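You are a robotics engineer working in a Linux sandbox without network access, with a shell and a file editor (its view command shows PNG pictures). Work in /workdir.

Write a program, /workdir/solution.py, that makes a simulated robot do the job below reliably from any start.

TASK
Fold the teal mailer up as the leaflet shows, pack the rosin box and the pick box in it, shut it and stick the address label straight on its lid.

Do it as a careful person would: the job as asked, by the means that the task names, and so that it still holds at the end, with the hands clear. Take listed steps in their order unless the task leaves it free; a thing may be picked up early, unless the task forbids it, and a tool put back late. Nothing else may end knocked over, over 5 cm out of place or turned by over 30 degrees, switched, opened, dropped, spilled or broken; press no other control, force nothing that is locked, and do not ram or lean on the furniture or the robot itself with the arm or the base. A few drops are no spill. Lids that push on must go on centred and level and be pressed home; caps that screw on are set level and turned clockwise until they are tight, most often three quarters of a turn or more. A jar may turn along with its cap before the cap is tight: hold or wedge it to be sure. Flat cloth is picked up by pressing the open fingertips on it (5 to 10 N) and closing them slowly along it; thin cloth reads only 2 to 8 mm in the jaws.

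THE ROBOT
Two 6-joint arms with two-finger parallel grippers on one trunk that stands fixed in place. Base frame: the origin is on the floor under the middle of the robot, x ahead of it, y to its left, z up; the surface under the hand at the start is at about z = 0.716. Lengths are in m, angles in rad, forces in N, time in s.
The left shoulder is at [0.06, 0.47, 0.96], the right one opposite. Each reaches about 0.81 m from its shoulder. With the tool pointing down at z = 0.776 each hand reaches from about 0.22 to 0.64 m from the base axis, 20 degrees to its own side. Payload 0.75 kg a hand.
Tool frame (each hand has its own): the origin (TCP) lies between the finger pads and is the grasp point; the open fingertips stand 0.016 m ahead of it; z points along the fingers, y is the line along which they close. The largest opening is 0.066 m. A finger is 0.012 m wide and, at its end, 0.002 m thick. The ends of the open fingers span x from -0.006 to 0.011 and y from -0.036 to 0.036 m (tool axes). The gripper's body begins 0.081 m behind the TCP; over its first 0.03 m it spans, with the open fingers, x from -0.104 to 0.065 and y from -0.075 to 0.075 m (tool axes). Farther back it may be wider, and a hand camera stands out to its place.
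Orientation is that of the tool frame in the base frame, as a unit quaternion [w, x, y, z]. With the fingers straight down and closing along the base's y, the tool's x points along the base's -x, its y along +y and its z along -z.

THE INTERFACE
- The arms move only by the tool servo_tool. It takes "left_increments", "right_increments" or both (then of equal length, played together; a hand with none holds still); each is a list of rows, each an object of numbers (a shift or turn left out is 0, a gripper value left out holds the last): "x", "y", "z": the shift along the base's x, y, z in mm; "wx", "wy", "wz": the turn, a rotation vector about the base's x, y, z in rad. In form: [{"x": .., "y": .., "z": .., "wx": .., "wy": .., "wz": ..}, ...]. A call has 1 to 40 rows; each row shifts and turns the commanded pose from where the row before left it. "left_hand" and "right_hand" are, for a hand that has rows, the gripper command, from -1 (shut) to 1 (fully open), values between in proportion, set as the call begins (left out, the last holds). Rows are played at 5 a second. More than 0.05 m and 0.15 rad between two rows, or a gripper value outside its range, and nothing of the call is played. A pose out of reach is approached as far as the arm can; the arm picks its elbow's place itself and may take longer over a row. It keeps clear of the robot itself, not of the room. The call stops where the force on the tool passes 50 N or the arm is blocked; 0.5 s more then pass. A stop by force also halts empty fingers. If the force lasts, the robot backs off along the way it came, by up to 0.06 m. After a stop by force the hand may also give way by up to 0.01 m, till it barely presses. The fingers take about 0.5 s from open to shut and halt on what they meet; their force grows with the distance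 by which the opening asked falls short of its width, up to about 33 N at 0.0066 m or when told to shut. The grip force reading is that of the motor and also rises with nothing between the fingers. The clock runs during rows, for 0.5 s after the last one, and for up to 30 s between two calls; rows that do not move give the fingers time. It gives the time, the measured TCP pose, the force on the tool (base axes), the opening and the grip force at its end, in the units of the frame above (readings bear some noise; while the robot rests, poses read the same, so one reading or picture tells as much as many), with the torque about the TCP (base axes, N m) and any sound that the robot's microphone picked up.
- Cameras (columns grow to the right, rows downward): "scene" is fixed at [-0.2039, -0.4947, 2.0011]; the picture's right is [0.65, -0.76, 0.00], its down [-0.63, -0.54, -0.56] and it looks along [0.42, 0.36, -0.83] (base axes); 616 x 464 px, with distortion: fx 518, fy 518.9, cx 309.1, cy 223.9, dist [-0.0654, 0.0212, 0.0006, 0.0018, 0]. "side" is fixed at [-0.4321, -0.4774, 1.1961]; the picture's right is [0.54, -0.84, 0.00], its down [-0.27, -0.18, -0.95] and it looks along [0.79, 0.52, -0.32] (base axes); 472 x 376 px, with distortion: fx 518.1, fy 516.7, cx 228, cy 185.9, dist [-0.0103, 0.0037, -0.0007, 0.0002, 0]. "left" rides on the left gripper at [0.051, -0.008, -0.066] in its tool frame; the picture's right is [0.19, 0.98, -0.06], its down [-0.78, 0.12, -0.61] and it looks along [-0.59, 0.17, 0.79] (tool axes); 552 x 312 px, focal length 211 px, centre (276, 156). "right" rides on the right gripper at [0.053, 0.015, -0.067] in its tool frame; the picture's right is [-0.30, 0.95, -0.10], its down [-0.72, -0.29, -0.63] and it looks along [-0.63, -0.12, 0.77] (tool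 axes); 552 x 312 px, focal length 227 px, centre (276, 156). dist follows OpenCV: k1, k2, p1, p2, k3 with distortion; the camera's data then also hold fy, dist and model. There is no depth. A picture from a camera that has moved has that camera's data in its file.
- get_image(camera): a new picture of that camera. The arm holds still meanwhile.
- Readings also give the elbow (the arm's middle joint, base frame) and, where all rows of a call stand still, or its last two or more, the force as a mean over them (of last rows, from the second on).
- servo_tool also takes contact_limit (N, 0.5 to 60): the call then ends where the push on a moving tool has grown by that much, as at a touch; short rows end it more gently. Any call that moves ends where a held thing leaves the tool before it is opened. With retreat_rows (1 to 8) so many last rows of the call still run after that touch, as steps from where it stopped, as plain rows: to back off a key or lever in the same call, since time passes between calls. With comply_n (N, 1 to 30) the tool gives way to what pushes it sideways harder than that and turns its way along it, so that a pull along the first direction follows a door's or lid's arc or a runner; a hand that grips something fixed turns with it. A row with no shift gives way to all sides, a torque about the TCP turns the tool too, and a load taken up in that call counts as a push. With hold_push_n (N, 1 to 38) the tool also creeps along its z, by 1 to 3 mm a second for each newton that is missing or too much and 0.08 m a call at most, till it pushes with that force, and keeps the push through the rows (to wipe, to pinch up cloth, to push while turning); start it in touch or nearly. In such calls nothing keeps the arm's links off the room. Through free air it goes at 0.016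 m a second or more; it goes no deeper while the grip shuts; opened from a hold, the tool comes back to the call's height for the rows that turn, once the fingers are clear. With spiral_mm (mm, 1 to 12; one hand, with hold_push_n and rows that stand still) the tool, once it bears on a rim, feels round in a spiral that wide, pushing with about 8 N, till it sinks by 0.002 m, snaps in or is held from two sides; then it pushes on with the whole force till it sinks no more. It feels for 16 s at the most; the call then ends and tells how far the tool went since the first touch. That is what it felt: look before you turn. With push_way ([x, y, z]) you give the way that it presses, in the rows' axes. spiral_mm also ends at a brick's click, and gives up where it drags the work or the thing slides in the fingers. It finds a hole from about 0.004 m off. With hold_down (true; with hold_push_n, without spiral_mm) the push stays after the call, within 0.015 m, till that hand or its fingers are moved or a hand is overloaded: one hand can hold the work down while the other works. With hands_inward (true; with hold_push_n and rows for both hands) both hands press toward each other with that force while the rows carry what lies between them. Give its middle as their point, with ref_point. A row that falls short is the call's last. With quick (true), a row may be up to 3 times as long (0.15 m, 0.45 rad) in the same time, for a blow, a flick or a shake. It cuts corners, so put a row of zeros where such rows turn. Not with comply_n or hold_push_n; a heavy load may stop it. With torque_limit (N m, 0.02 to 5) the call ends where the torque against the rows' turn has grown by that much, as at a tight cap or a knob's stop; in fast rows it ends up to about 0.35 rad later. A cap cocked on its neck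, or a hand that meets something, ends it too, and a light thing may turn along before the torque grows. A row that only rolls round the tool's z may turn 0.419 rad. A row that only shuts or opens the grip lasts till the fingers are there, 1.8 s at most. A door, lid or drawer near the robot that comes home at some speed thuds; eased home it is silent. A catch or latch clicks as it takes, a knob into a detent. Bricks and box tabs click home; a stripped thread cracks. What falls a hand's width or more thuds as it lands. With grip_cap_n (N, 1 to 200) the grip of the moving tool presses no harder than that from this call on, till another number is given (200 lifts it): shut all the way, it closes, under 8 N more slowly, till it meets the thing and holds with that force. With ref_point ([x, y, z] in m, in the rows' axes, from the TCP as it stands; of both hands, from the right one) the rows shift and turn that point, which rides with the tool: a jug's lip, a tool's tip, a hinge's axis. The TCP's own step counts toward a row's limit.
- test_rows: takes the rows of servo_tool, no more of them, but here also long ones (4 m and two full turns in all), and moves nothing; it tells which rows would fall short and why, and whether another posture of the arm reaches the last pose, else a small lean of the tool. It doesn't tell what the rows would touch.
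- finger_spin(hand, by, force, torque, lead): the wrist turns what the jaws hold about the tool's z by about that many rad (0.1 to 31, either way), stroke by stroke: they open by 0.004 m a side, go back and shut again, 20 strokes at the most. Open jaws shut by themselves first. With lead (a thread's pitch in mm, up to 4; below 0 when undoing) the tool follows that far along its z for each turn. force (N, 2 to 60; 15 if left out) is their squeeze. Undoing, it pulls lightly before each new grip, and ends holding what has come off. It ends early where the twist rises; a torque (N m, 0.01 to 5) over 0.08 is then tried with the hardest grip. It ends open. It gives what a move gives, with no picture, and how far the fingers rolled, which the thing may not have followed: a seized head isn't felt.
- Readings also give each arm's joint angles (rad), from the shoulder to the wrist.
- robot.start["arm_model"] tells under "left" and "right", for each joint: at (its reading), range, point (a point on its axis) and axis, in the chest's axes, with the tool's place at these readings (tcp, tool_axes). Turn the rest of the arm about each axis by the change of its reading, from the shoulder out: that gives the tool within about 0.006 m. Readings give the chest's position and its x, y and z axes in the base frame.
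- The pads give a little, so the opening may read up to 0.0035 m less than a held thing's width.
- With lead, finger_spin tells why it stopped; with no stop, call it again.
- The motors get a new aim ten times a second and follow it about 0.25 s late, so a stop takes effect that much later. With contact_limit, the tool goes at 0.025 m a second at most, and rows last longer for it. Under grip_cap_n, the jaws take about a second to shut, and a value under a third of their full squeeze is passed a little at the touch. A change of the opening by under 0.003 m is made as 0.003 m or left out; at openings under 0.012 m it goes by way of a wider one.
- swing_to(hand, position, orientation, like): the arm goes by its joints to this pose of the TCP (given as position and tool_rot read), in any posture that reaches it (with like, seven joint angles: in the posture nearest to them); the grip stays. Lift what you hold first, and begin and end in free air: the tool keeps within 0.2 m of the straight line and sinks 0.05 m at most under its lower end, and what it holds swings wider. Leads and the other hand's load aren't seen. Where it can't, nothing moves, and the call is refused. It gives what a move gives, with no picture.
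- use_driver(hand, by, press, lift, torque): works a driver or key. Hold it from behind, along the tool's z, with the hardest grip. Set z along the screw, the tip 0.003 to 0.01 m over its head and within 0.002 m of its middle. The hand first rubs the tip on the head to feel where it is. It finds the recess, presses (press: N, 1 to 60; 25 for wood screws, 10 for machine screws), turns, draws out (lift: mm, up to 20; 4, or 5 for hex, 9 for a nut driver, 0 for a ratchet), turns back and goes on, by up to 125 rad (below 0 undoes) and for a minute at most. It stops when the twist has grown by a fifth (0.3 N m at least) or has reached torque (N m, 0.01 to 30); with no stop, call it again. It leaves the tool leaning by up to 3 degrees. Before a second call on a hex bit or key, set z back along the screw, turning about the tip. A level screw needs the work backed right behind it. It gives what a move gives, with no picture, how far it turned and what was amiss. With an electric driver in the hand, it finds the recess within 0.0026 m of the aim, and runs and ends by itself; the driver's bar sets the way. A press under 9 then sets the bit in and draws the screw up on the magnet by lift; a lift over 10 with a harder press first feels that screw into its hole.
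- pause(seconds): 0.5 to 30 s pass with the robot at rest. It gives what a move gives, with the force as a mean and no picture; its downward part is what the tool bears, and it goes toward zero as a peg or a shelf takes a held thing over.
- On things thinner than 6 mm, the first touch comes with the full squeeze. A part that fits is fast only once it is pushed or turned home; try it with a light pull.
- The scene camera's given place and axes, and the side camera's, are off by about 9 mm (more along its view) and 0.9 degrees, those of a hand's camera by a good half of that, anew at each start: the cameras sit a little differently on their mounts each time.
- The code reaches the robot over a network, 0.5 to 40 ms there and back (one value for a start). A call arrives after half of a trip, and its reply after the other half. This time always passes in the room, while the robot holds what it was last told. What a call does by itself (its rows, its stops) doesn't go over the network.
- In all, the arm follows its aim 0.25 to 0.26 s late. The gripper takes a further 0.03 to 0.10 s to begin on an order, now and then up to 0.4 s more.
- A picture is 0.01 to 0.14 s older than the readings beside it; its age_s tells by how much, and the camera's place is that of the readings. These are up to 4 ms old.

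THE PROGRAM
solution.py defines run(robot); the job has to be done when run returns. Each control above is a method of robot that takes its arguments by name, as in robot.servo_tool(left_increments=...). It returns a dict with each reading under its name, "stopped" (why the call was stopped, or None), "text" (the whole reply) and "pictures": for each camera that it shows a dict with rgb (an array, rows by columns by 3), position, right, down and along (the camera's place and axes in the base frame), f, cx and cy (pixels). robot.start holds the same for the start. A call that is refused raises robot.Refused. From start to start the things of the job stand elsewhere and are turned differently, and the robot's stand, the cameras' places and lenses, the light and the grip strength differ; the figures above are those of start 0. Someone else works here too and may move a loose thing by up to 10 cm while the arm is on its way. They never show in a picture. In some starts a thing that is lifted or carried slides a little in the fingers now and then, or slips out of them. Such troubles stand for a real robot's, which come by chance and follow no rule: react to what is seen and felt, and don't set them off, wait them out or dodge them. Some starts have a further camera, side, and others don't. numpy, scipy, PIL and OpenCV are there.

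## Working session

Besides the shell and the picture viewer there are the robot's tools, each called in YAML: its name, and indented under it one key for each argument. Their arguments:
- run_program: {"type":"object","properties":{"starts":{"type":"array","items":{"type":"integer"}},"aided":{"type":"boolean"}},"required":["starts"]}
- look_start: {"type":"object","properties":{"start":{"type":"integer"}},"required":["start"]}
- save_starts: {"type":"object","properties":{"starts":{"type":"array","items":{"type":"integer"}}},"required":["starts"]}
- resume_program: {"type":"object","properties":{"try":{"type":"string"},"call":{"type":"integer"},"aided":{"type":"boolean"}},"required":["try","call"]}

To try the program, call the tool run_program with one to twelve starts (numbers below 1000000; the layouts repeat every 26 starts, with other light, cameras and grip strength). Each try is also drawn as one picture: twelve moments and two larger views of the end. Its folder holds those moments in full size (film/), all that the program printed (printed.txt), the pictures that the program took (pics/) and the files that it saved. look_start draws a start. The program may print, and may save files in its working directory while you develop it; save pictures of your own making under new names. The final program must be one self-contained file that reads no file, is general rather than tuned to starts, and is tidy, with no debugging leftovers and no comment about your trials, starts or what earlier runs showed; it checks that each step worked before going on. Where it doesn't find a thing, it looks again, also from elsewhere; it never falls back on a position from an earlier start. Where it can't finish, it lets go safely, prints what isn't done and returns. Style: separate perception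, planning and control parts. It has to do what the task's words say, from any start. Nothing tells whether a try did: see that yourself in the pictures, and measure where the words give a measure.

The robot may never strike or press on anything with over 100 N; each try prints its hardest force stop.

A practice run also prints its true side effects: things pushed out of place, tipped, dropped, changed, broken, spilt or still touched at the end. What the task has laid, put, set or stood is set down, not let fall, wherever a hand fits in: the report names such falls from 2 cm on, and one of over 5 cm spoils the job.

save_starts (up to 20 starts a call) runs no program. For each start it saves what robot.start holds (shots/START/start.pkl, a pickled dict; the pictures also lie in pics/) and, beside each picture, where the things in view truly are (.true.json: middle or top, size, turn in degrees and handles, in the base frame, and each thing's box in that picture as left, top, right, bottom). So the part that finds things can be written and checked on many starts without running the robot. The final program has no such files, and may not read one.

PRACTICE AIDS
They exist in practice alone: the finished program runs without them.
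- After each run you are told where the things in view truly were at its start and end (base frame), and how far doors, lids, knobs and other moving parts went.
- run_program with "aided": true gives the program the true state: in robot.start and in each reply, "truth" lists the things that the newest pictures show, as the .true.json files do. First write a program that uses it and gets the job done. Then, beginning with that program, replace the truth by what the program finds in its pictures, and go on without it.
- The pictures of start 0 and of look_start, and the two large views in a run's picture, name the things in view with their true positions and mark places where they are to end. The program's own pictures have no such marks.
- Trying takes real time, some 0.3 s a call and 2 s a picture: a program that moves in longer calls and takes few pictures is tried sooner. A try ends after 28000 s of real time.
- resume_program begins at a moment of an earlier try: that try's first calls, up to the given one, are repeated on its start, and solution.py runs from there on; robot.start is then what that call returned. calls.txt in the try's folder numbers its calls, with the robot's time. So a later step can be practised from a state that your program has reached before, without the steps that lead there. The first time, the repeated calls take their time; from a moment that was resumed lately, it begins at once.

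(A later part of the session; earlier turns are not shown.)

```bash
cd /workdir && cat src/f_skills.py
```

```text
# ======================================================================================
# Skills: what the hands do
# ======================================================================================

ASIDE = Place(300, -85, 260)
PARKED = Place(225, -72, 150, out=12, fore=10, twist=20)
BITE = 57.5         # an opening (mm) a little short of a flap's length, so that a finger that slips stops soon
HOLD_FORCE = 38     # as the robot reads it, with the joints' friction
HOLD_FLOOR = Place(40, -15, 5, out=44)
HOLD_MIDDLE = Place(0, 15, 5, out=44)
HOLD_FLAP = Place(146, 0, 5, out=44)
HOLD_WALL = Place(72, -12, 69, out=74)
HOLD_RIM = Place(86.5, -4, 69, out=60)
BOX_SEATS = {"pick box": Pose([27 * MM, 1 * MM, CARD / 2]), "rosin box": Pose([-29 * MM, 1 * MM, CARD / 2])}
LABEL_SEAT = Pose([18 * MM, 1 * MM, 64.5 * MM])
LABEL_WATCH = Place(18, 0, 75)


class Hands:
    """Moves the hands through places in a frame: the mailer's, unless another is given."""

    def __init__(self, world, arms):
        self.world, self.arms, self.bench, self.frame = world, arms, None, None

    @property
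    def room(self):
        return Room(self.world, self.bench.things)

    def at(self, frame):
        twin = copy.copy(self)
        twin.frame = frame
        return twin

    def ahead(self, x=0.385, y=0.0):
        """The hands in the frame that a mailer lying square in front of the robot would have."""
        return self.at(Pose([x, y, self.world.mailer.p[2]]).turned(-np.pi / 2))

    def poses(self, hand, places):
        return [(self.frame or self.world.mailer) * place.pose(hand) for place in places]

    def go(self, hand, *places, opening=None, **options):
        turn = (self.frame or self.world.mailer).R
        self.arms.move({hand: self.poses(hand, places)}, push={hand: [(place.wrench(hand) @ turn.T).ravel() for place in places]},
                       grip=None if opening is None else {hand: opening * MM}, **options)

    def fly(self, hand, first, *places, opening=None, **options):
        poses = self.poses(hand, (first, *places))
        self.arms.move({hand: self.arms.swing(hand, poses[0]) + poses[1:]}, speed=0.2, free=True,
                       grip=None if opening is None else {hand: opening * MM}, **options)

    def settle(self, hand, *places, within=1.5, opening=None, **options):
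        self.arms.reach({hand: self.poses(hand, places)}, within * MM,
                        grip=None if opening is None else {hand: opening * MM}, **options)

    def park(self):
        for hand in HANDS:
            options = [([PARKED.moved(x=x, y=y)], 66) for x, y in ((0, 0), (-40, -40), (40, 0), (0, 50), (-70, -70))]
            self.fly(hand, *roomiest(self.room, hand, options, [self.world.mailer], 10 * MM)[0], opening=66)

    def give_way(self, hand, frame):
        """Draw an idle hand aside, if the other would meet it when working in the frame."""
        outward = 0.26 - SIDE[hand] * frame.p[1]
        if outward > -SIDE[hand] * self.world.tip(hand).p[1]:
            self.ahead().fly(hand, ASIDE.but(x=outward / MM))

    def point(self, hand, place):
        """Where the point of the hand that the place speaks of is now (mailer's frame, mm, as for the right hand)."""
        on_hand = place.pose(hand).inverse()(place.but(aside=0).pose(hand).p)
        return (self.world.mailer.inverse() * self.world.tip(hand))(on_hand) * [SIDE[hand], 1, 1] / MM

    def grip(self, hand, opening, **options):
        return self.arms.grip(hand, opening * MM, **options) / MM

    def force(self, hand):
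        return self.arms.force(hand)

    def wait(self, seconds):
        self.arms.robot.pause(seconds=seconds)

    def clicks(self):
        return self.arms.heard.count("click")

    def survey(self, *hands, guesses=()):
        """Find the mailer and its creases anew, with the fixed cameras and those of these hands."""
        views = [self.arms.look(camera) for camera in (*self.world.fixed, *hands)]
        raised = ["front"] if self.angle("front") > 15 else []
        raised += ["back", "lid", "tuck", "left wing", "right wing"] if self.angle("back") > 15 else []
        guesses = [{name: self.angle(name) for name in raised} | guess for guess in ({}, *guesses)]
        self.check(self.world.find_mailer(views, list(filter(None, guesses))), "the mailer does not look as it should")
        return views

    def aim(self, hand):
        """A last look before the hand touches the mailer."""
        before = self.world.mailer
        self.survey(hand)
        self.check(apart(before, self.world.mailer) < 25 * MM, "the mailer has moved")

    def expect(self, degrees, spread=8):
        self.world.assume_creases(degrees, spread)

    def angle(self, crease):
        return self.world.creases[crease] / DEG

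    def check(self, condition, complaint):
        if not condition:
            raise Trouble(complaint)


class Folding(Hands):
    """The folding steps. Each begins and ends with both hands parked beside the mailer."""

    def stands(self, side):
        return bool(self.angle(side + " outer") > 70)

    def hold_place(self, hand):
        return HOLD_WALL if self.stands(hand) else HOLD_FLAP

    @staticmethod
    def above(place):
        return place.moved(x=60, y=-15, z=30) if place.values["z"] > 50 else place.moved(x=5, z=100)

    def hold(self, hand, place=None):
        place = place or self.hold_place(hand)
        self.fly(hand, self.above(place), place.moved(z=10), opening=50 if place is HOLD_WALL else 60)
        press = 10
        self.go(hand, place, place.but(press=press), speed=0.04)
        self.check(self.point(hand, place)[2] < place.values["z"] + 12, "the holding hand met something on its way down")
        for _ in range(2):
            press += (HOLD_FORCE - self.force(hand)) / 2.5
            self.go(hand, place.but(press=press))

    def unhold(self, hand, place=None):
        place = place or self.hold_place(hand)
        self.go(hand, place, place.moved(z=5), place.moved(z=15), self.above(place))
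        self.fly(hand, PARKED, opening=66)

    def let_go(self, hand, held=None):
        self.fly(hand, PARKED, opening=66)
        self.unhold(OTHER[hand], held)

    def pinch(self, bias, hand, pivot, lean, way, force=23):
        """One finger presses at the pivot, the other bites a flat flap's edge and lifts it. Returns whether it held.

        The hand leans onto the biting finger by bias degrees, so that it gets the whole edge.
        """
        def leaning(angle, opening=66, press=0):
            return pivot.but(**{lean: way * angle}, press=press, aside=np.sign(pivot.values["aside"]) * opening / 2)

        self.fly(hand, pivot.moved(z=100), pivot.moved(z=30), opening=66)
        self.aim(hand)
        self.settle(hand, pivot.moved(z=5))
        self.go(hand, pivot, pivot.but(press=16), speed=0.03)
        card = self.point(hand, pivot)[2]
        self.go(hand, leaning(-4.2, press=16))
        table = self.point(hand, leaning(0, -66))[2]
        level = np.clip((table - card - CARD / MM) / 132 / DEG, -3, -2.2) - bias
        self.go(hand, leaning(level, press=15), leaning(level, press=force))
        self.grip(hand, BITE, grip_cap_n=9)
        lifting = [leaning(level + lift, 61, force + lift) for lift in np.arange(0.3, 2, 0.3)]
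        pivot = pivot.moved(**{"y": -3 * way} if lean == "fore" else {"x": -3})
        self.go(hand, *lifting, *[leaning(angle, 61, force + 1) for angle in range(23)])
        opening = self.grip(hand, BITE)
        self.go(hand, leaning(22, press=8), leaning(22), leaning(22).moved(z=5), leaning(22).moved(z=60), opening=66, grip_cap_n=200)
        return BITE + 0.7 < opening < 64.5

    def pinch_up(self, *how):
        """Raise a flat flap by the few degrees that let a finger under it."""
        for bias in (0.4, 0.8, 0.6, 0.5):
            if self.pinch(bias, *how):
                break

    def raise_back_wall(self, hand):
        """Hook a finger behind the back ear and lift the wall by it."""
        self.hold(OTHER[hand], HOLD_FLOOR)
        if self.angle("back") < 10:
            self.pinch_up(hand, Place(100, 51.3, 1.5, aside=-33), "fore", 1, 30)
            self.expect({"back": 4, hand + " back ear": 0}, 3)
        raised = self.angle("back")
        reach, height = polar(65.2, raised)
        hook = Place(107, 54 + reach, max(height - 10, -1), out=5, fore=-6, aside=27)
        self.fly(hand, hook.moved(z=60), hook.moved(z=40), opening=54)
        self.aim(hand)
        self.settle(hand, hook.moved(z=15), hook.moved(z=3))
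        path = [hook.but(press=3), hook.moved(y=-9, forward=2.5), hook.moved(y=-9, z=1, forward=2.5)]
        for angle in np.linspace(raised + 11, 88, 7):
            fore = max(-6, angle - 68)
            reach, height = polar(61, angle) - polar(np.interp(angle, (45, 75), (2, 7)), 85 + fore)
            path.append(hook.but(x=105, y=51 + reach, z=height, fore=fore, out=np.interp(angle, (15, 60), (5, 22)), forward=2.5))
        self.go(hand, *path)
        self.wait(6)
        back = [place.moved(y=1, z=4).but(forward=0) for place in path[:-5:-1]]
        self.go(hand, *back, back[-1].moved(x=8, z=31), back[-1].moved(x=70, y=-30, z=71))
        self.expect({hand + " back ear": 10})
        self.let_go(hand, HOLD_FLOOR)

    @staticmethod
    def pushing_front(angle):
        reach, height = polar(61, angle) - polar(13, max(angle, 60)) - polar(1.5, angle + 90)
        return Place(-5, -52 - reach, height, out=8, fore=np.interp(angle, (30, 150), (5, 30)), aside=-22)

    def raise_front_wall(self, hand):
        """Hook a finger before the wall and lift it, near the holding hand so that the blank does not swivel."""
        if self.angle("front") < 10:
            self.pinch_up(hand, Place(99, -51.3, 1.5, aside=33), "fore", -1)
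            self.expect({"front": 6}, 4)
        raised = self.angle("front")
        reach, height = polar(61, raised)
        hook = Place(55, -60.3 - reach, max(height - 13, -1), out=8, fore=5, aside=-33)
        path = [self.pushing_front(angle).but(x=55, aside=-33, forward=-1) for angle in np.linspace(raised + 19, 85, 7)]
        self.fly(hand, hook.moved(x=45, z=60), opening=66)
        self.hold(OTHER[hand], HOLD_MIDDLE)
        self.fly(hand, hook.moved(z=60))
        self.aim(hand)
        self.settle(hand, hook.moved(z=20), hook.moved(z=3))
        self.go(hand, hook.but(press=3), hook.moved(y=12, forward=-1.5), *path, speed=0.1)
        self.wait(4)
        self.go(hand, path[-1].but(y=-70, z=55), path[-1].but(y=-78, z=75), path[-1].but(x=150, y=-80, z=100), speed=0.1)
        self.let_go(hand, HOLD_MIDDLE)

    def fold_back_wall(self, hand):
        def pushing(angle):
            reach, height = polar(np.interp(angle, (45, 110), (90, 63)), angle) - polar(4, angle + 90)
            return Place(np.interp(angle, (45, 110), (66, 71)), 54 + reach, height, out=np.interp(angle, (130, 160), (66, 58)))

        self.hold(OTHER[hand])
        behind = pushing(45).but(y=180, z=32, out=64)
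        self.fly(hand, behind.moved(x=120, y=-60, z=70), opening=0)
        self.aim(hand)
        self.go(hand, behind.moved(x=85, z=10), behind, free=True)
        self.go(hand, behind.but(y=155, z=58), *map(pushing, np.linspace(45, 163, 14)), pushing(163).but(press=4))
        self.wait(20)
        self.go(hand, *map(pushing, np.linspace(150, 75, 7)), pushing(75).moved(y=35), pushing(75).moved(x=110, y=35, z=20))
        self.expect({"left back ear": -15, "right back ear": -15})
        self.expect({"lid": 0, "tuck": 0, "left wing": 0, "right wing": 0}, 3)
        self.let_go(hand)

    def fold_front_wall(self, hand):
        pushing = self.pushing_front
        self.hold(OTHER[hand])
        for _ in range(3):
            raised = min(self.angle("front"), 70)
            before, start = self.world.mailer, pushing(raised).moved(y=-14)
            self.fly(hand, start.but(z=85), opening=44)
            self.aim(hand)
            self.settle(hand, start.moved(z=20), start.moved(z=3))
            self.go(hand, start, *map(pushing, np.arange(raised, 136, 10)), speed=0.1)
            self.go(hand, *map(pushing, range(140, 166, 5)), *[pushing(165).but(press=press) for press in (1, 2, 3, 4)])
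            self.wait(12)
            self.go(hand, *map(pushing, range(165, 94, -10)), pushing(85).but(y=-70, z=55), pushing(85).but(y=-78, z=75),
                    pushing(85).but(x=100, y=-80, z=100), speed=0.15)
            self.expect({"front": 87, "left front ear": -20, "right front ear": -20}, 12)
            self.survey(hand, guesses=[{"front": 45}])
            if before.inverse()(self.world.mailer.p)[1] < 14 * MM:   # else the mailer gave way, and the push fell short
                break
        self.let_go(hand)

    def fold_ears(self, hand):
        self.hold(OTHER[hand])
        self.aim(hand)
        for end in (1, -1):
            track = ((36, -26, 10, 46), (39, 0, 11, 47), (34, 22, 19, 52), (25, 35, 26, 55), (12, 40, 32, 58),
                     (-3, 38, 35, 60), (-16, 31, 36, 61), (-23, 19, 37, 62))
            path = [Place(90 + x, end * (54 - y), z, out=out, aside=-24 * end) for x, y, z, out in track]
            start = path[0].but(x=100, y=106 * end, z=16, out=50, aside=0)
            self.fly(hand, start.moved(x=55, z=100), start.moved(x=30, z=50), start, opening=0)
            self.go(hand, start.but(x=115, y=96 * end), path[0].but(aside=0), path[1].but(aside=0))
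            self.go(hand, path[2], opening=48)
            self.go(hand, *path[3:], speed=0.03)
            pinch = path[-1].but(y=end * 50, aside=0)
            self.go(hand, pinch, pinch, pinch, opening=9)
            self.wait(2)
            self.go(hand, *path[:2:-1], path[3].moved(x=22, z=15), path[3].moved(x=30, z=85), opening=48)
        self.expect({"front": 85, "back": 84}, 4)
        self.let_go(hand)

    def roll_side(self, hand):
        """Curl the side over and press its top flat, so that all three creases keep some of their bend."""
        if self.angle(hand + " inner") < 45:
            self.pinch_up(hand, Place(159, 0, 1.5, twist=-90, aside=33), "out", -1)
            self.expect({hand + " inner": 6}, 4)
        hook = Place(227, -8, 3, out=4, fore=4, twist=-90, aside=-33)
        self.fly(hand, hook.moved(z=45), opening=66)
        self.hold(OTHER[hand])
        self.aim(hand)
        self.go(hand, hook, free=True)
        self.go(hand, *[hook.but(x=x, z=z) for x, z in ((216, 3), (211, 22), (200, 40))], hook.but(x=188, z=46, out=12))
        curl = ((177, 44), (170, 30), (164, 42), (152, 59), (132, 76), (110, 86), (88, 90))
        self.go(hand, *[hook.but(x=x, z=z, out=12, fore=np.interp(x, (120, 200), (16, 4)), aside=-22) for x, z in curl],
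                opening=44, speed=0.08)
        self.go(hand, hook.but(x=140, z=125, fore=16), hook.but(x=240, y=-20, z=135))
        top = Place(62, 15, 74, out=72)
        self.fly(hand, top.but(x=215, z=130, out=25), top.but(x=200, z=62, out=30), opening=14)
        self.go(hand, top.but(x=165, z=62, out=38), top.but(x=135, z=80, out=50), top.but(x=100, z=98, out=66), top.but(x=70, z=97), top.but(z=85, press=2),
< truncated lines 294-420 >
... pressing(75, -2, 60), opening=60)
        self.go(hand, *[pressing(angle, -2, 60) for angle in (80, 85, 90)], pressing(90, -2, 60, 16), speed=0.04)
        self.wait(5)
        self.go(hand, pressing(90, -2, 60, 0), pressing(85, -2, 60, 0), speed=0.02)
        self.go(hand, pressing(90, -2, 60, 0).moved(z=70))
        self.let_go(hand, HOLD_RIM)
        self.expect({"tuck": 88, "left wing": 92, "right wing": 92}, 2)


class Handling(Folding):
    """Moves whole things: the mailer, the boxes and the label."""

    def __init__(self, world, arms):
        super().__init__(world, arms)
        self.carried = {}   # for a hand that holds a box: where it took it, and the box's width in mm
        self.by_edge = False   # whether the blank is to be pushed by its edges, because fingertips slip on it

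    def perform(self, step, hand):
        getattr(self, step.skill)(hand, *filter(None, (step.box, step.grip)))

    def drag_tracks(self, hand, ahead, by_edge):
        """The tracks and openings with which a hand can take the mailer along; a track ends with where it lands and where it bears.

        The hand presses on flat card. By the edge, or if its side is up, it pushes astride the corner that trails;
        where a back corner is out of reach, it draws the front one by friction.
        """
        if self.stands(hand):
            corners = [(Place(82, 31, z, out=out, swing=-25, inward=2), 10) for z, out in ((44, 64), (54, 58)) if ahead < 0]
            corners += [(Place(95, -5, z, out=out, twist=33, aside=30, inward=2 if ahead > 0 else 5), -10)
                        for z, out in ((22, 45), (34, 33))]
            return [([corner.moved(x=70, y=y, z=60), corner.moved(x=10, y=y), corner, corner], 60) for corner, y in corners]
        corners, entry = [Place(208, -34 * ahead, -1.5, twist=twist * ahead, press=2, inward=1) for twist in (45, -135) if by_edge], {"x": 210}
        if self.angle(hand + " outer") + self.angle(hand + " inner") > 15:
            corners, spots = [], [(80, -20, -90)]
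        elif self.angle("back") < 10:
            entry, spots = {}, [(x, y, twist) for x, y in ((135, 0), (135, 35), (190, 0), (190, 35), (112, 85), (100, 165))
                                for twist in (90, 130, -90)]
        else:
            spots = [(145, -18, -90), *[(195, -25, twist) for twist in (-90, 90, 130, -130)], (205, 5, 90), (205, 5, 130)]
            spots += [(165, 30, twist) for twist in (90, 130) if self.angle("back") < 50]
        spots = [Place(x, y, 1.5, twist=twist, fore=fore, press=6) for fore in (0, 15) for x, y, twist in spots]
        return ([([*[corner.moved(x=9, y=-9 * ahead, z=z) for z in (100, 14, 0)], corner], 50) for corner in corners] +
                [([spot.but(z=130, **entry), spot.but(z=85), spot.but(z=12), spot, spot], 0) for spot in spots])

    def drag(self, goal):
        """Slide the mailer over the table with both hands. If it does not follow well, the next slide is done the other way."""
        stations, tracks, paths, pushes = way_between(self.world.mailer, goal), {}, {}, {}
        by_edge, self.by_edge = self.by_edge, False
        for hand in HANDS:
            shift = (stations[0].inverse() * goal)(SIDE[hand] * (0 if self.stands(hand) else 50 * MM) * EX)
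            options = self.drag_tracks(hand, 1 if shift[1] > -3 * MM else -1, by_edge)
            (*tracks[hand], spot), opening = roomiest(self.room, hand, options, stations, DRAG_ROOM)
            upright = [station * spot.pose(hand) for station in stations]
            way, lean = unit(upright[-1].p - upright[0].p), 5 * DEG if spot.values["z"] > 0 else 0
            paths[hand] = [pose.nudged(np.r_[0, 0, 0, cross(EZ, way) * lean]) for pose in self.poses(hand, tracks[hand][-1:] * 2) + upright]
            pull = 0.3 + 0.5 * spot.values["press"]
            bearing = [(spot.wrench(hand) @ station.R.T).ravel() for station in stations]
            pushes[hand] = [np.zeros(6), bearing[0], *(bearing + np.r_[pull * way, 0, 0, 0])]
            self.fly(hand, *tracks[hand][:-1], opening=opening)
        self.arms.move(paths, speed=0.06, push=pushes)
        self.world.assume_mailer(goal, 6 * MM, 0.04)
        self.arms.move({hand: paths[hand][-1:] + self.poses(hand, track[::-1]) for hand, track in tracks.items()})
        self.park()
        self.survey(*HANDS)
        self.by_edge = by_edge != (apart(self.world.mailer, goal) > max(0.55 * apart(stations[0], goal), 15 * MM))

    def take_box(self, hand, name):
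        """Grip a box and lift it a little."""
        things, width = self.bench.things, BOXES[name][0] / MM
        self.check(name in things, f"the {name} is not in sight")
        self.give_way(OTHER[hand], things[name])
        for height in (120, 45, 28):
            things[name] = plan_box_grip(self.room, name, things[name], [hand])[2]
            self.at(things[name]).fly(hand, BOX_GRIP.moved(z=height), opening=66)
            self.check(self.bench.trace_box(name, self.arms.look(hand)), f"the {name} is not where it was")
        near = self.at(things[name])
        near.settle(hand, BOX_GRIP.moved(z=23), within=2.5, opening=width + 18)
        near.go(hand, BOX_GRIP, speed=0.06)
        held = self.grip(hand, 0, grip_cap_n=12)
        self.check(abs(held - width) < 8, f"the fingers missed the {name}")
        self.carried[hand] = near.frame, held
        near.go(hand, BOX_GRIP.moved(z=BOX_LIFT), carrying=True)

    def put_box(self, hand, frame):
        """Set the held box down in the frame and draw the hand up."""
        near, width = self.at(frame), self.carried[hand][1]
        self.check(abs(self.grip(hand, 0) - width) < 5, "a box slipped from the fingers")
        near.go(hand, BOX_GRIP.moved(z=8), BOX_GRIP.but(press=3), speed=0.06, carrying=True)
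        self.grip(hand, width + 9, grip_cap_n=200)
        del self.carried[hand]
        near.go(hand, BOX_GRIP.moved(z=75))

    def move_box(self, hand, goal):
        """Carry the held box low over the table and set it down."""
        start = self.world.tip(hand) * BOX_GRIP.moved(z=BOX_LIFT).pose(hand).inverse()
        self.arms.move({hand: [frame * BOX_GRIP.moved(z=BOX_LIFT).pose(hand) for frame in way_between(start, goal)]}, carrying=True)
        self.put_box(hand, goal)
        self.at(goal).go(hand, BOX_GRIP.moved(z=120))

    def pack(self, hand, name):
        self.take_box(hand, name)
        self.fly(hand, BOX_GRIP.moved(x=215, z=BOX_LIFT + 5), carrying=True)
        self.aim(OTHER[hand])
        self.go(hand, BOX_GRIP.moved(x=150, y=-5, z=78), carrying=True)
        seat = self.world.mailer * BOX_SEATS[name]
        self.at(seat).settle(hand, BOX_GRIP.moved(z=76), within=2, carrying=True)
        self.put_box(hand, seat)
        self.grip(hand, 66)
        self.see_packed(hand, name, seat)
        self.go(hand, BOX_GRIP.moved(x=170, y=-20, z=110))
        self.fly(hand, PARKED)

    def see_packed(self, hand, name, seat):
        self.bench.things[name] = seat
        self.check(self.bench.trace_box(name, self.arms.look(hand)) and self.bench.packed(name), f"the {name} is not in the mailer")

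    def see_feeder(self, hand):
        self.check("feeder" in self.bench.things, "the label is not in sight")
        self.give_way(OTHER[hand], self.bench.things["feeder"])
        for _ in range(2):
            label, views = self.bench.things["feeder"] * LABEL_ON_FEEDER, []
            for place in plan_label_views(self.room, hand, label):
                with suppress(Trouble):
                    self.at(label).fly(hand, place, opening=66)
                views.append(self.arms.look(hand))
            if self.bench.trace_label(views):
                return self.bench.things["feeder"]
        raise Trouble("the label is not where it was")

    def nudge_feeder(self, hand):
        """Push the feeder a little away from the robot, with the fingers astride the near corner beside the label.

        The push comes from a finger's upright pad: its sloping back would wedge the feeder onto the table.
        """
        touch, feeder = Place(50, -77, 62, fore=-11, twist=32, aside=-33), self.bench.things["feeder"]
        arc = plan_nudge(self.room, hand, feeder)
        self.at(feeder).fly(hand, touch.moved(z=60), opening=66)
        self.at(feeder).settle(hand, touch.moved(z=22))
        self.arms.move({hand: [frame * touch.pose(hand) for frame in arc]}, speed=0.04)
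        self.bench.things["feeder"] = arc[-1]
        self.at(arc[-1]).go(hand, touch.moved(y=-10), touch.moved(y=-10, z=60))

    def find_label(self, hand):
        for _ in range(3):
            if plan_label_grip(self.room, self.see_feeder(hand))[0]:
                break
            self.nudge_feeder(hand)
        self.fly(hand, PARKED)

    def take_label(self, hand, grip):
        """Take the label's overhanging corner from the side and peel the label off its feeder."""
        near, (over, beside, _) = self.at(self.see_feeder(hand) * LABEL_ON_FEEDER), label_approach(grip)
        near.fly(hand, over, opening=20)
        near.settle(hand, beside)
        near.settle(hand, grip, within=2)
        self.grip(hand, 0)
        near.go(hand, *[grip.moved(y=y, z=z) for y, z in ((2, 15), (8, 35), (20, 60), (20, 90))], speed=0.04)

    def see_label(self, hand, droop=Pose()):
        """Where this hand's camera sees the label on the lid or, if it hangs over the lid with this droop, where it would land."""
        view = self.arms.look(hand)
        self.world.loosen_mailer(2 * MM, 0.015)
        self.world.see_mailer(view)
        seat = self.world.mailer * LABEL_SEAT
        self.check(self.bench.shows_label(view, seat * droop), "the label is not at the lid")
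        pose, _, plain = trace_rectangle([view], seat * droop, LABEL, 0.08)
        return pose * droop.inverse() if plain > 0.3 else seat

    def line_up_label(self, hand, hover):
        """Straighten the held label in the air, since its glue catches at the first touch. Gives the frame of the grip."""
        helper, corner = OTHER[hand], hover.pose(hand).p
        droop = Pose.about(corner, cross(EZ, unit([-SIDE[hand], 0.7, 0])), 14 * DEG) * Pose(corner * EZ)
        self.at(self.world.mailer * LABEL_SEAT).fly(hand, hover.moved(x=75, y=7, z=42, out=-20))
        self.fly(helper, PARKED)
        self.expect({"back": 90, "lid": 91, "tuck": 89, "left wing": 92, "right wing": 92}, 0.5)
        self.survey(helper)
        frame = self.world.mailer * LABEL_SEAT
        self.at(frame).fly(hand, hover.moved(z=15))
        self.at(frame).fly(helper, LABEL_WATCH, opening=66)
        for _ in range(4):
            self.at(frame).settle(hand, hover.moved(z=8), hover)
            seen = self.see_label(helper, droop)
            error = seen.twist_to(self.world.mailer * LABEL_SEAT) * [1, 1, 0, 0, 0, 1]
            frame = seen.nudged(error) * seen.inverse() * frame
            if np.linalg.norm(error[:2]) < 2.5 * MM and abs(error[5]) < 1.2 * DEG:
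                break
        return frame

    def lay_label(self, hand, grip):
        """The label would stick to a finger that lets go of it in the air, so the other hand tacks it down first."""
        self.take_label(hand, grip)
        hover, *landing = (grip.but(z=z, out=out) for z, out in ((36, 84), (26, 82), (18, 77), (10, 70), (3.5, 64)))
        try:
            frame = self.line_up_label(hand, hover)
        except Trouble:
            frame = self.line_up_label(hand, hover)
        helper, seat = OTHER[hand], self.world.mailer * LABEL_SEAT
        tack, loose = Place(15, 7, 0, out=25), landing[-1].but(aside=-3)
        self.at(frame).go(hand, *landing, speed=0.03)
        self.at(seat).go(helper, tack.moved(z=12), opening=40, free=True)
        self.at(seat).go(helper, tack, tack.but(press=10), speed=0.03)
        self.at(frame).go(hand, loose, opening=6)
        self.at(frame).go(hand, loose.moved(x=25, y=-10), speed=0.02)
        self.at(frame).go(hand, loose.moved(x=80, y=-20, z=50))
        self.fly(hand, PARKED, opening=66)
        self.at(seat).go(helper, tack, tack.moved(z=20))
        self.fly(helper, PARKED, opening=66)

    def press_label(self, hand):
        """Dab all over the label with both fingertips, working away from where it already sticks."""
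        self.at(self.world.mailer * LABEL_SEAT).fly(hand, LABEL_WATCH, opening=66)
        label = self.at(self.see_label(hand))
        dabs = [Place(x, y, 0, out=10) for line, x in enumerate(np.linspace(24, -24, 5))
                for y in np.linspace(17, -17, 5) * (-1) ** line]
        label.go(hand, *[dab.but(z=z, press=0 if z else 7) for dab in dabs for z in (5, 4, 0, 0, 5, 5)], opening=42)
        label.go(hand, LABEL_WATCH, opening=66)
        self.fly(hand, PARKED)

    def check_label(self, hand):
        self.at(self.world.mailer * LABEL_SEAT).fly(hand, LABEL_WATCH, opening=66)
        askew = wrap(self.see_label(hand).yaw - self.world.mailer.yaw)
        self.fly(hand, PARKED)
        self.check(abs(askew) < 5 * DEG, "the label sits askew")


class Rehearsal(Handling):
    """Goes through a step without the robot, to learn how much room it takes."""

    def __init__(self, world):
        super().__init__(copy.deepcopy(world), None)
        self.tracks = {hand: [(PARKED.pose(hand), FULL_OPENING)] for hand in HANDS}

    def sweep(self, step, hand):
        card = card_points(self.world.creases)
        self.perform(step, hand)
        self.expect(step.creases)
        return Sweep(self.tracks, card)

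    def drag_sweeps(self, hand):
        return [Sweep.of(hand, track[-1:], opening) for track, opening in self.drag_tracks(hand, 1, False)]

    def go(self, hand, *places, opening=None, **_):
        track, to_mailer = self.tracks[hand], self.world.mailer.inverse()
        track += [(to_mailer * pose, track[-1][1] if opening is None else opening * MM) for pose in self.poses(hand, places)]

    fly = settle = go

    def point(self, hand, place):
        return [place.values[axis] for axis in "xyz"]

    def grip(self, hand, opening, **_):
        return 60

    def force(self, hand):
        return HOLD_FORCE

    def clicks(self):
        return 0

    def take_box(self, hand, name):
        self.carried[hand] = None, 60

    def see_label(self, *_):
        return self.world.mailer * LABEL_SEAT

    def skip(self, *_, **__):
        pass

    wait = survey = check = see_packed = find_label = take_label = skip


def rehearse(world, steps):
    """For each of the steps in turn: its sweep for each hand that may do it; and each hand's sweeps in sliding the mailer before it."""
    sweeps, drags = [], []
    for step in steps:
        tries = {hand: Rehearsal(world) for hand in step.hands}
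        drags.append([tries[step.hands[0]].drag_sweeps(hand) for hand in HANDS])
        sweeps.append({hand: tries[hand].sweep(step, hand) for hand in step.hands})
        world = tries[step.hands[0]].world
    return sweeps, drags
```

```bash
cd /workdir && sed -n 290,424p src/f_skills.py
```

```text
        self.go(hand, hook.but(x=140, z=125, fore=16), hook.but(x=240, y=-20, z=135))
        top = Place(62, 15, 74, out=72)
        self.fly(hand, top.but(x=215, z=130, out=25), top.but(x=200, z=62, out=30), opening=14)
        self.go(hand, top.but(x=165, z=62, out=38), top.but(x=135, z=80, out=50), top.but(x=100, z=98, out=66), top.but(x=70, z=97), top.but(z=85, press=2),
                top.but(press=10), speed=0.08)
        self.go(hand, top.but(z=68, press=20))
        self.wait(8)
        self.go(hand, top, top.moved(z=20), top.moved(x=80, z=50), top.moved(x=150, y=-30, z=70))
        self.expect({hand + " outer": 50, hand + " top": 53, hand + " inner": 36})
        self.survey(hand, guesses=[{hand + " outer": 0, hand + " top": 0}])
        self.check(self.angle(hand + " outer") > 25, "the side wall has slipped off the finger")

    def square_front(self, hand):
        """Nudge the front wall upright: if it leans out, its ears' corners prop up the side walls' tops."""
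        nudge = Place(35, -53, 50, out=10, fore=10, aside=-22)
        self.fly(hand, nudge.but(x=120, y=-75, z=125), nudge.but(y=-78, z=90), nudge.but(y=-78), opening=44)
        self.go(hand, nudge, nudge, nudge.but(y=-70), speed=0.04)
        self.go(hand, nudge.but(y=-72, z=90), nudge.but(x=120, y=-70, z=125))

    def lock_side(self, hand):
        def pushing(angle):
            reach, height = polar(np.interp(angle, (50, 80), (62, 54)), angle) + polar(2.5, angle - 90)
            return Place(93.2 + reach, -3, height, out=17, fore=8, twist=-90, aside=-25)

        def squeezing(lean, opening, depth):
            place = pushing(90).but(out=lean, aside=-opening / 2)
            x, z = np.array([96, 64.5]) - polar(depth, 90 - lean) - polar(0.089 * depth * (lean < 0), -lean)
            return place.but(x=max(x, 97) if lean > 0 else x, z=z)

        enough = 2 + 2 * self.stands(OTHER[hand])
        shut, astride = squeezing(-19, 21, 36), Place(89, -3, 32, out=-15, fore=8, twist=-90)
        if self.stands(hand):
            self.fly(hand, astride.but(x=130, y=-20, z=120, out=0), astride.but(z=80, out=0), squeezing(-10, 50, 20), opening=50)
        else:
            self.fly(hand, pushing(30).moved(x=80, z=100), pushing(30).moved(x=35, z=30), opening=50)
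            self.go(hand, *map(pushing, (45, 55, 65, 76, 88)), squeezing(8, 50, 12), squeezing(-10, 50, 20))
        for lean, opening, depth in ((-24, 42, 32), (-24, 33, 34), (-22, 26, 35), (-19, 0, 36)):
            self.go(hand, squeezing(lean, max(opening, 21), depth), opening=opening)
        self.go(hand, shut, opening=0, grip_cap_n=8)
        for force in (12, 18, 23, 28, 33):
            if self.clicks() < enough:
                self.go(hand, shut.but(press=force, inward=-3))
        self.go(hand, shut.moved(z=4))
        self.go(hand, astride, opening=40, grip_cap_n=200)
        self.go(hand, astride.but(z=45, out=-8), astride.but(z=80, out=0), astride.but(x=130, y=-20, z=120, out=0))
        self.check(self.clicks() >= enough, "the tabs did not click into their slots")

    def fold_side(self, hand):
        if self.angle(hand + " outer") < 25:
            self.roll_side(hand)
        else:
            self.hold(OTHER[hand])
            self.aim(hand)
        if not self.stands(OTHER[hand]):
            self.square_front(hand)
        self.lock_side(hand)
        self.expect({f"{hand} {end} ear": 90 for end in ("front", "back")}, 1)
        self.expect({"front": 89, "back": 89}, 2)
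        self.let_go(hand)

    def fold_tuck(self, hand):
        """Take the tuck flap by its side edge and roll it over, leaving it springy enough to hold the lid shut."""
        self.hold(OTHER[hand])
        self.aim(hand)
        _, y, z = panel_poses(Pose(), self.world.creases)["tuck"](PANELS["tuck"].pivot) / MM
        first = max(0, self.angle("back") + self.angle("lid") + self.angle("tuck") - 90)

        def rolled(angle):
            up, ahead = polar(32, angle)
            return Place(54, y - ahead, z + up, out=90, twist=180, fore=angle)

        self.fly(hand, rolled(first).but(x=150, y=0, z=230), rolled(first).but(x=105), opening=40)
        self.settle(hand, rolled(first))
        self.grip(hand, 0)
        self.go(hand, *[rolled(angle).moved(fore=min(angle, 12)) for angle in np.linspace(first + 10, 112, 11)], opening=0)
        self.go(hand, *map(rolled, np.linspace(102, 56, 6)))
        self.go(hand, rolled(56), rolled(56), rolled(56).but(x=100), rolled(56).moved(x=110, y=-30), opening=36)
        self.expect({hand + " wing": -8})
        self.expect({"lid": 0}, 4)
        self.let_go(hand)

    def fold_wing(self, hand):
        self.hold(OTHER[hand])
        self.aim(hand)
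        _, y, z = panel_poses(Pose(), self.world.creases)["lid"]([0, 172 * MM, 0]) / MM
        track = ((42, 0), (37, 23), (27, 37), (13, 43), (-3, 41), (-17, 33), (-24, 20))
        path = [Place(82 + x, y - ahead, z, out=72, aside=-24) for x, ahead in track]
        start = path[0].but(y=y + 22, aside=0)
        self.fly(hand, start.moved(x=70, y=-50, z=20), start.moved(x=40), start, opening=0)
        self.go(hand, path[0].but(aside=0))
        self.go(hand, path[1], opening=48)
        self.go(hand, *path[2:], speed=0.04)
        pinch = path[-1].but(y=y - 4, aside=0)
        self.go(hand, pinch, pinch, pinch, opening=9)
        self.wait(1)
        self.go(hand, *path[:2:-1], path[2], path[2].moved(x=50), opening=48)
        self.expect({"lid": 0}, 4)
        self.let_go(hand)

    def shut_lid(self, hand):
        """Bring the lid down with one fingertip on it and the other bending the tuck flap under."""
        def touching(lid, tuck):
            crease = np.array([54.0, 0]) + polar(63, self.angle("back")) + polar(104.7, 90 + lid)
            return (crease - polar(42, 90 + lid) + polar(1.5, lid),
                    crease + polar(37, 90 + lid + tuck) + polar(1.5, lid + tuck))

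        def wedge(lid, tuck, opening):
            on_lid, on_tuck = touching(lid, tuck)
            lean = np.arctan2(*(on_lid - on_tuck)[::-1]) / DEG
            down, back = polar(np.interp(tuck, (55, 95), (1, 5)), lid) + polar(np.interp(lid, (0, 35), (0, 2.5)), lid - 90)
            return Place(0, *on_tuck, out=np.interp(lid, (0, 45), (28, 10)), fore=max(lean, -12), aside=-opening / 2,
                         press=down, forward=-back)

        def pressing(lid, fore, opening, press=4):
            return Place(0, *touching(lid, 0)[0], out=10, fore=fore, aside=opening / 2, press=press)

        lid, tuck = self.angle("back") + self.angle("lid") - 90, self.angle("tuck")
        self.hold(OTHER[hand], HOLD_RIM)
        self.aim(hand)
        if lid < 63:
            low = max(40, lid)
            self.fly(hand, wedge(lid, tuck, 54).moved(x=120, y=-40, z=40), opening=54)
            self.settle(hand, wedge(lid, tuck, 54).moved(z=35), wedge(lid, tuck, 54).moved(z=8))
            self.go(hand, *[wedge(*angles, 54) for angles in np.linspace((lid, tuck), (low, 100), 8)], speed=0.04)
            self.go(hand, wedge(max(low, 48), 115, 46), opening=46)
            for angle in (55, 62, 69):
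                self.go(hand, wedge(max(low, angle), 115, 46), speed=0.04)
            self.go(hand, pressing(71, 16, 54), opening=54)
        else:
            self.fly(hand, pressing(lid, -2, 54, 0).moved(z=40), opening=54)
        self.go(hand, pressing(75, -2, 60), opening=60)
        self.go(hand, *[pressing(angle, -2, 60) for angle in (80, 85, 90)], pressing(90, -2, 60, 16), speed=0.04)
        self.wait(5)
        self.go(hand, pressing(90, -2, 60, 0), pressing(85, -2, 60, 0), speed=0.02)
        self.go(hand, pressing(90, -2, 60, 0).moved(z=70))
```

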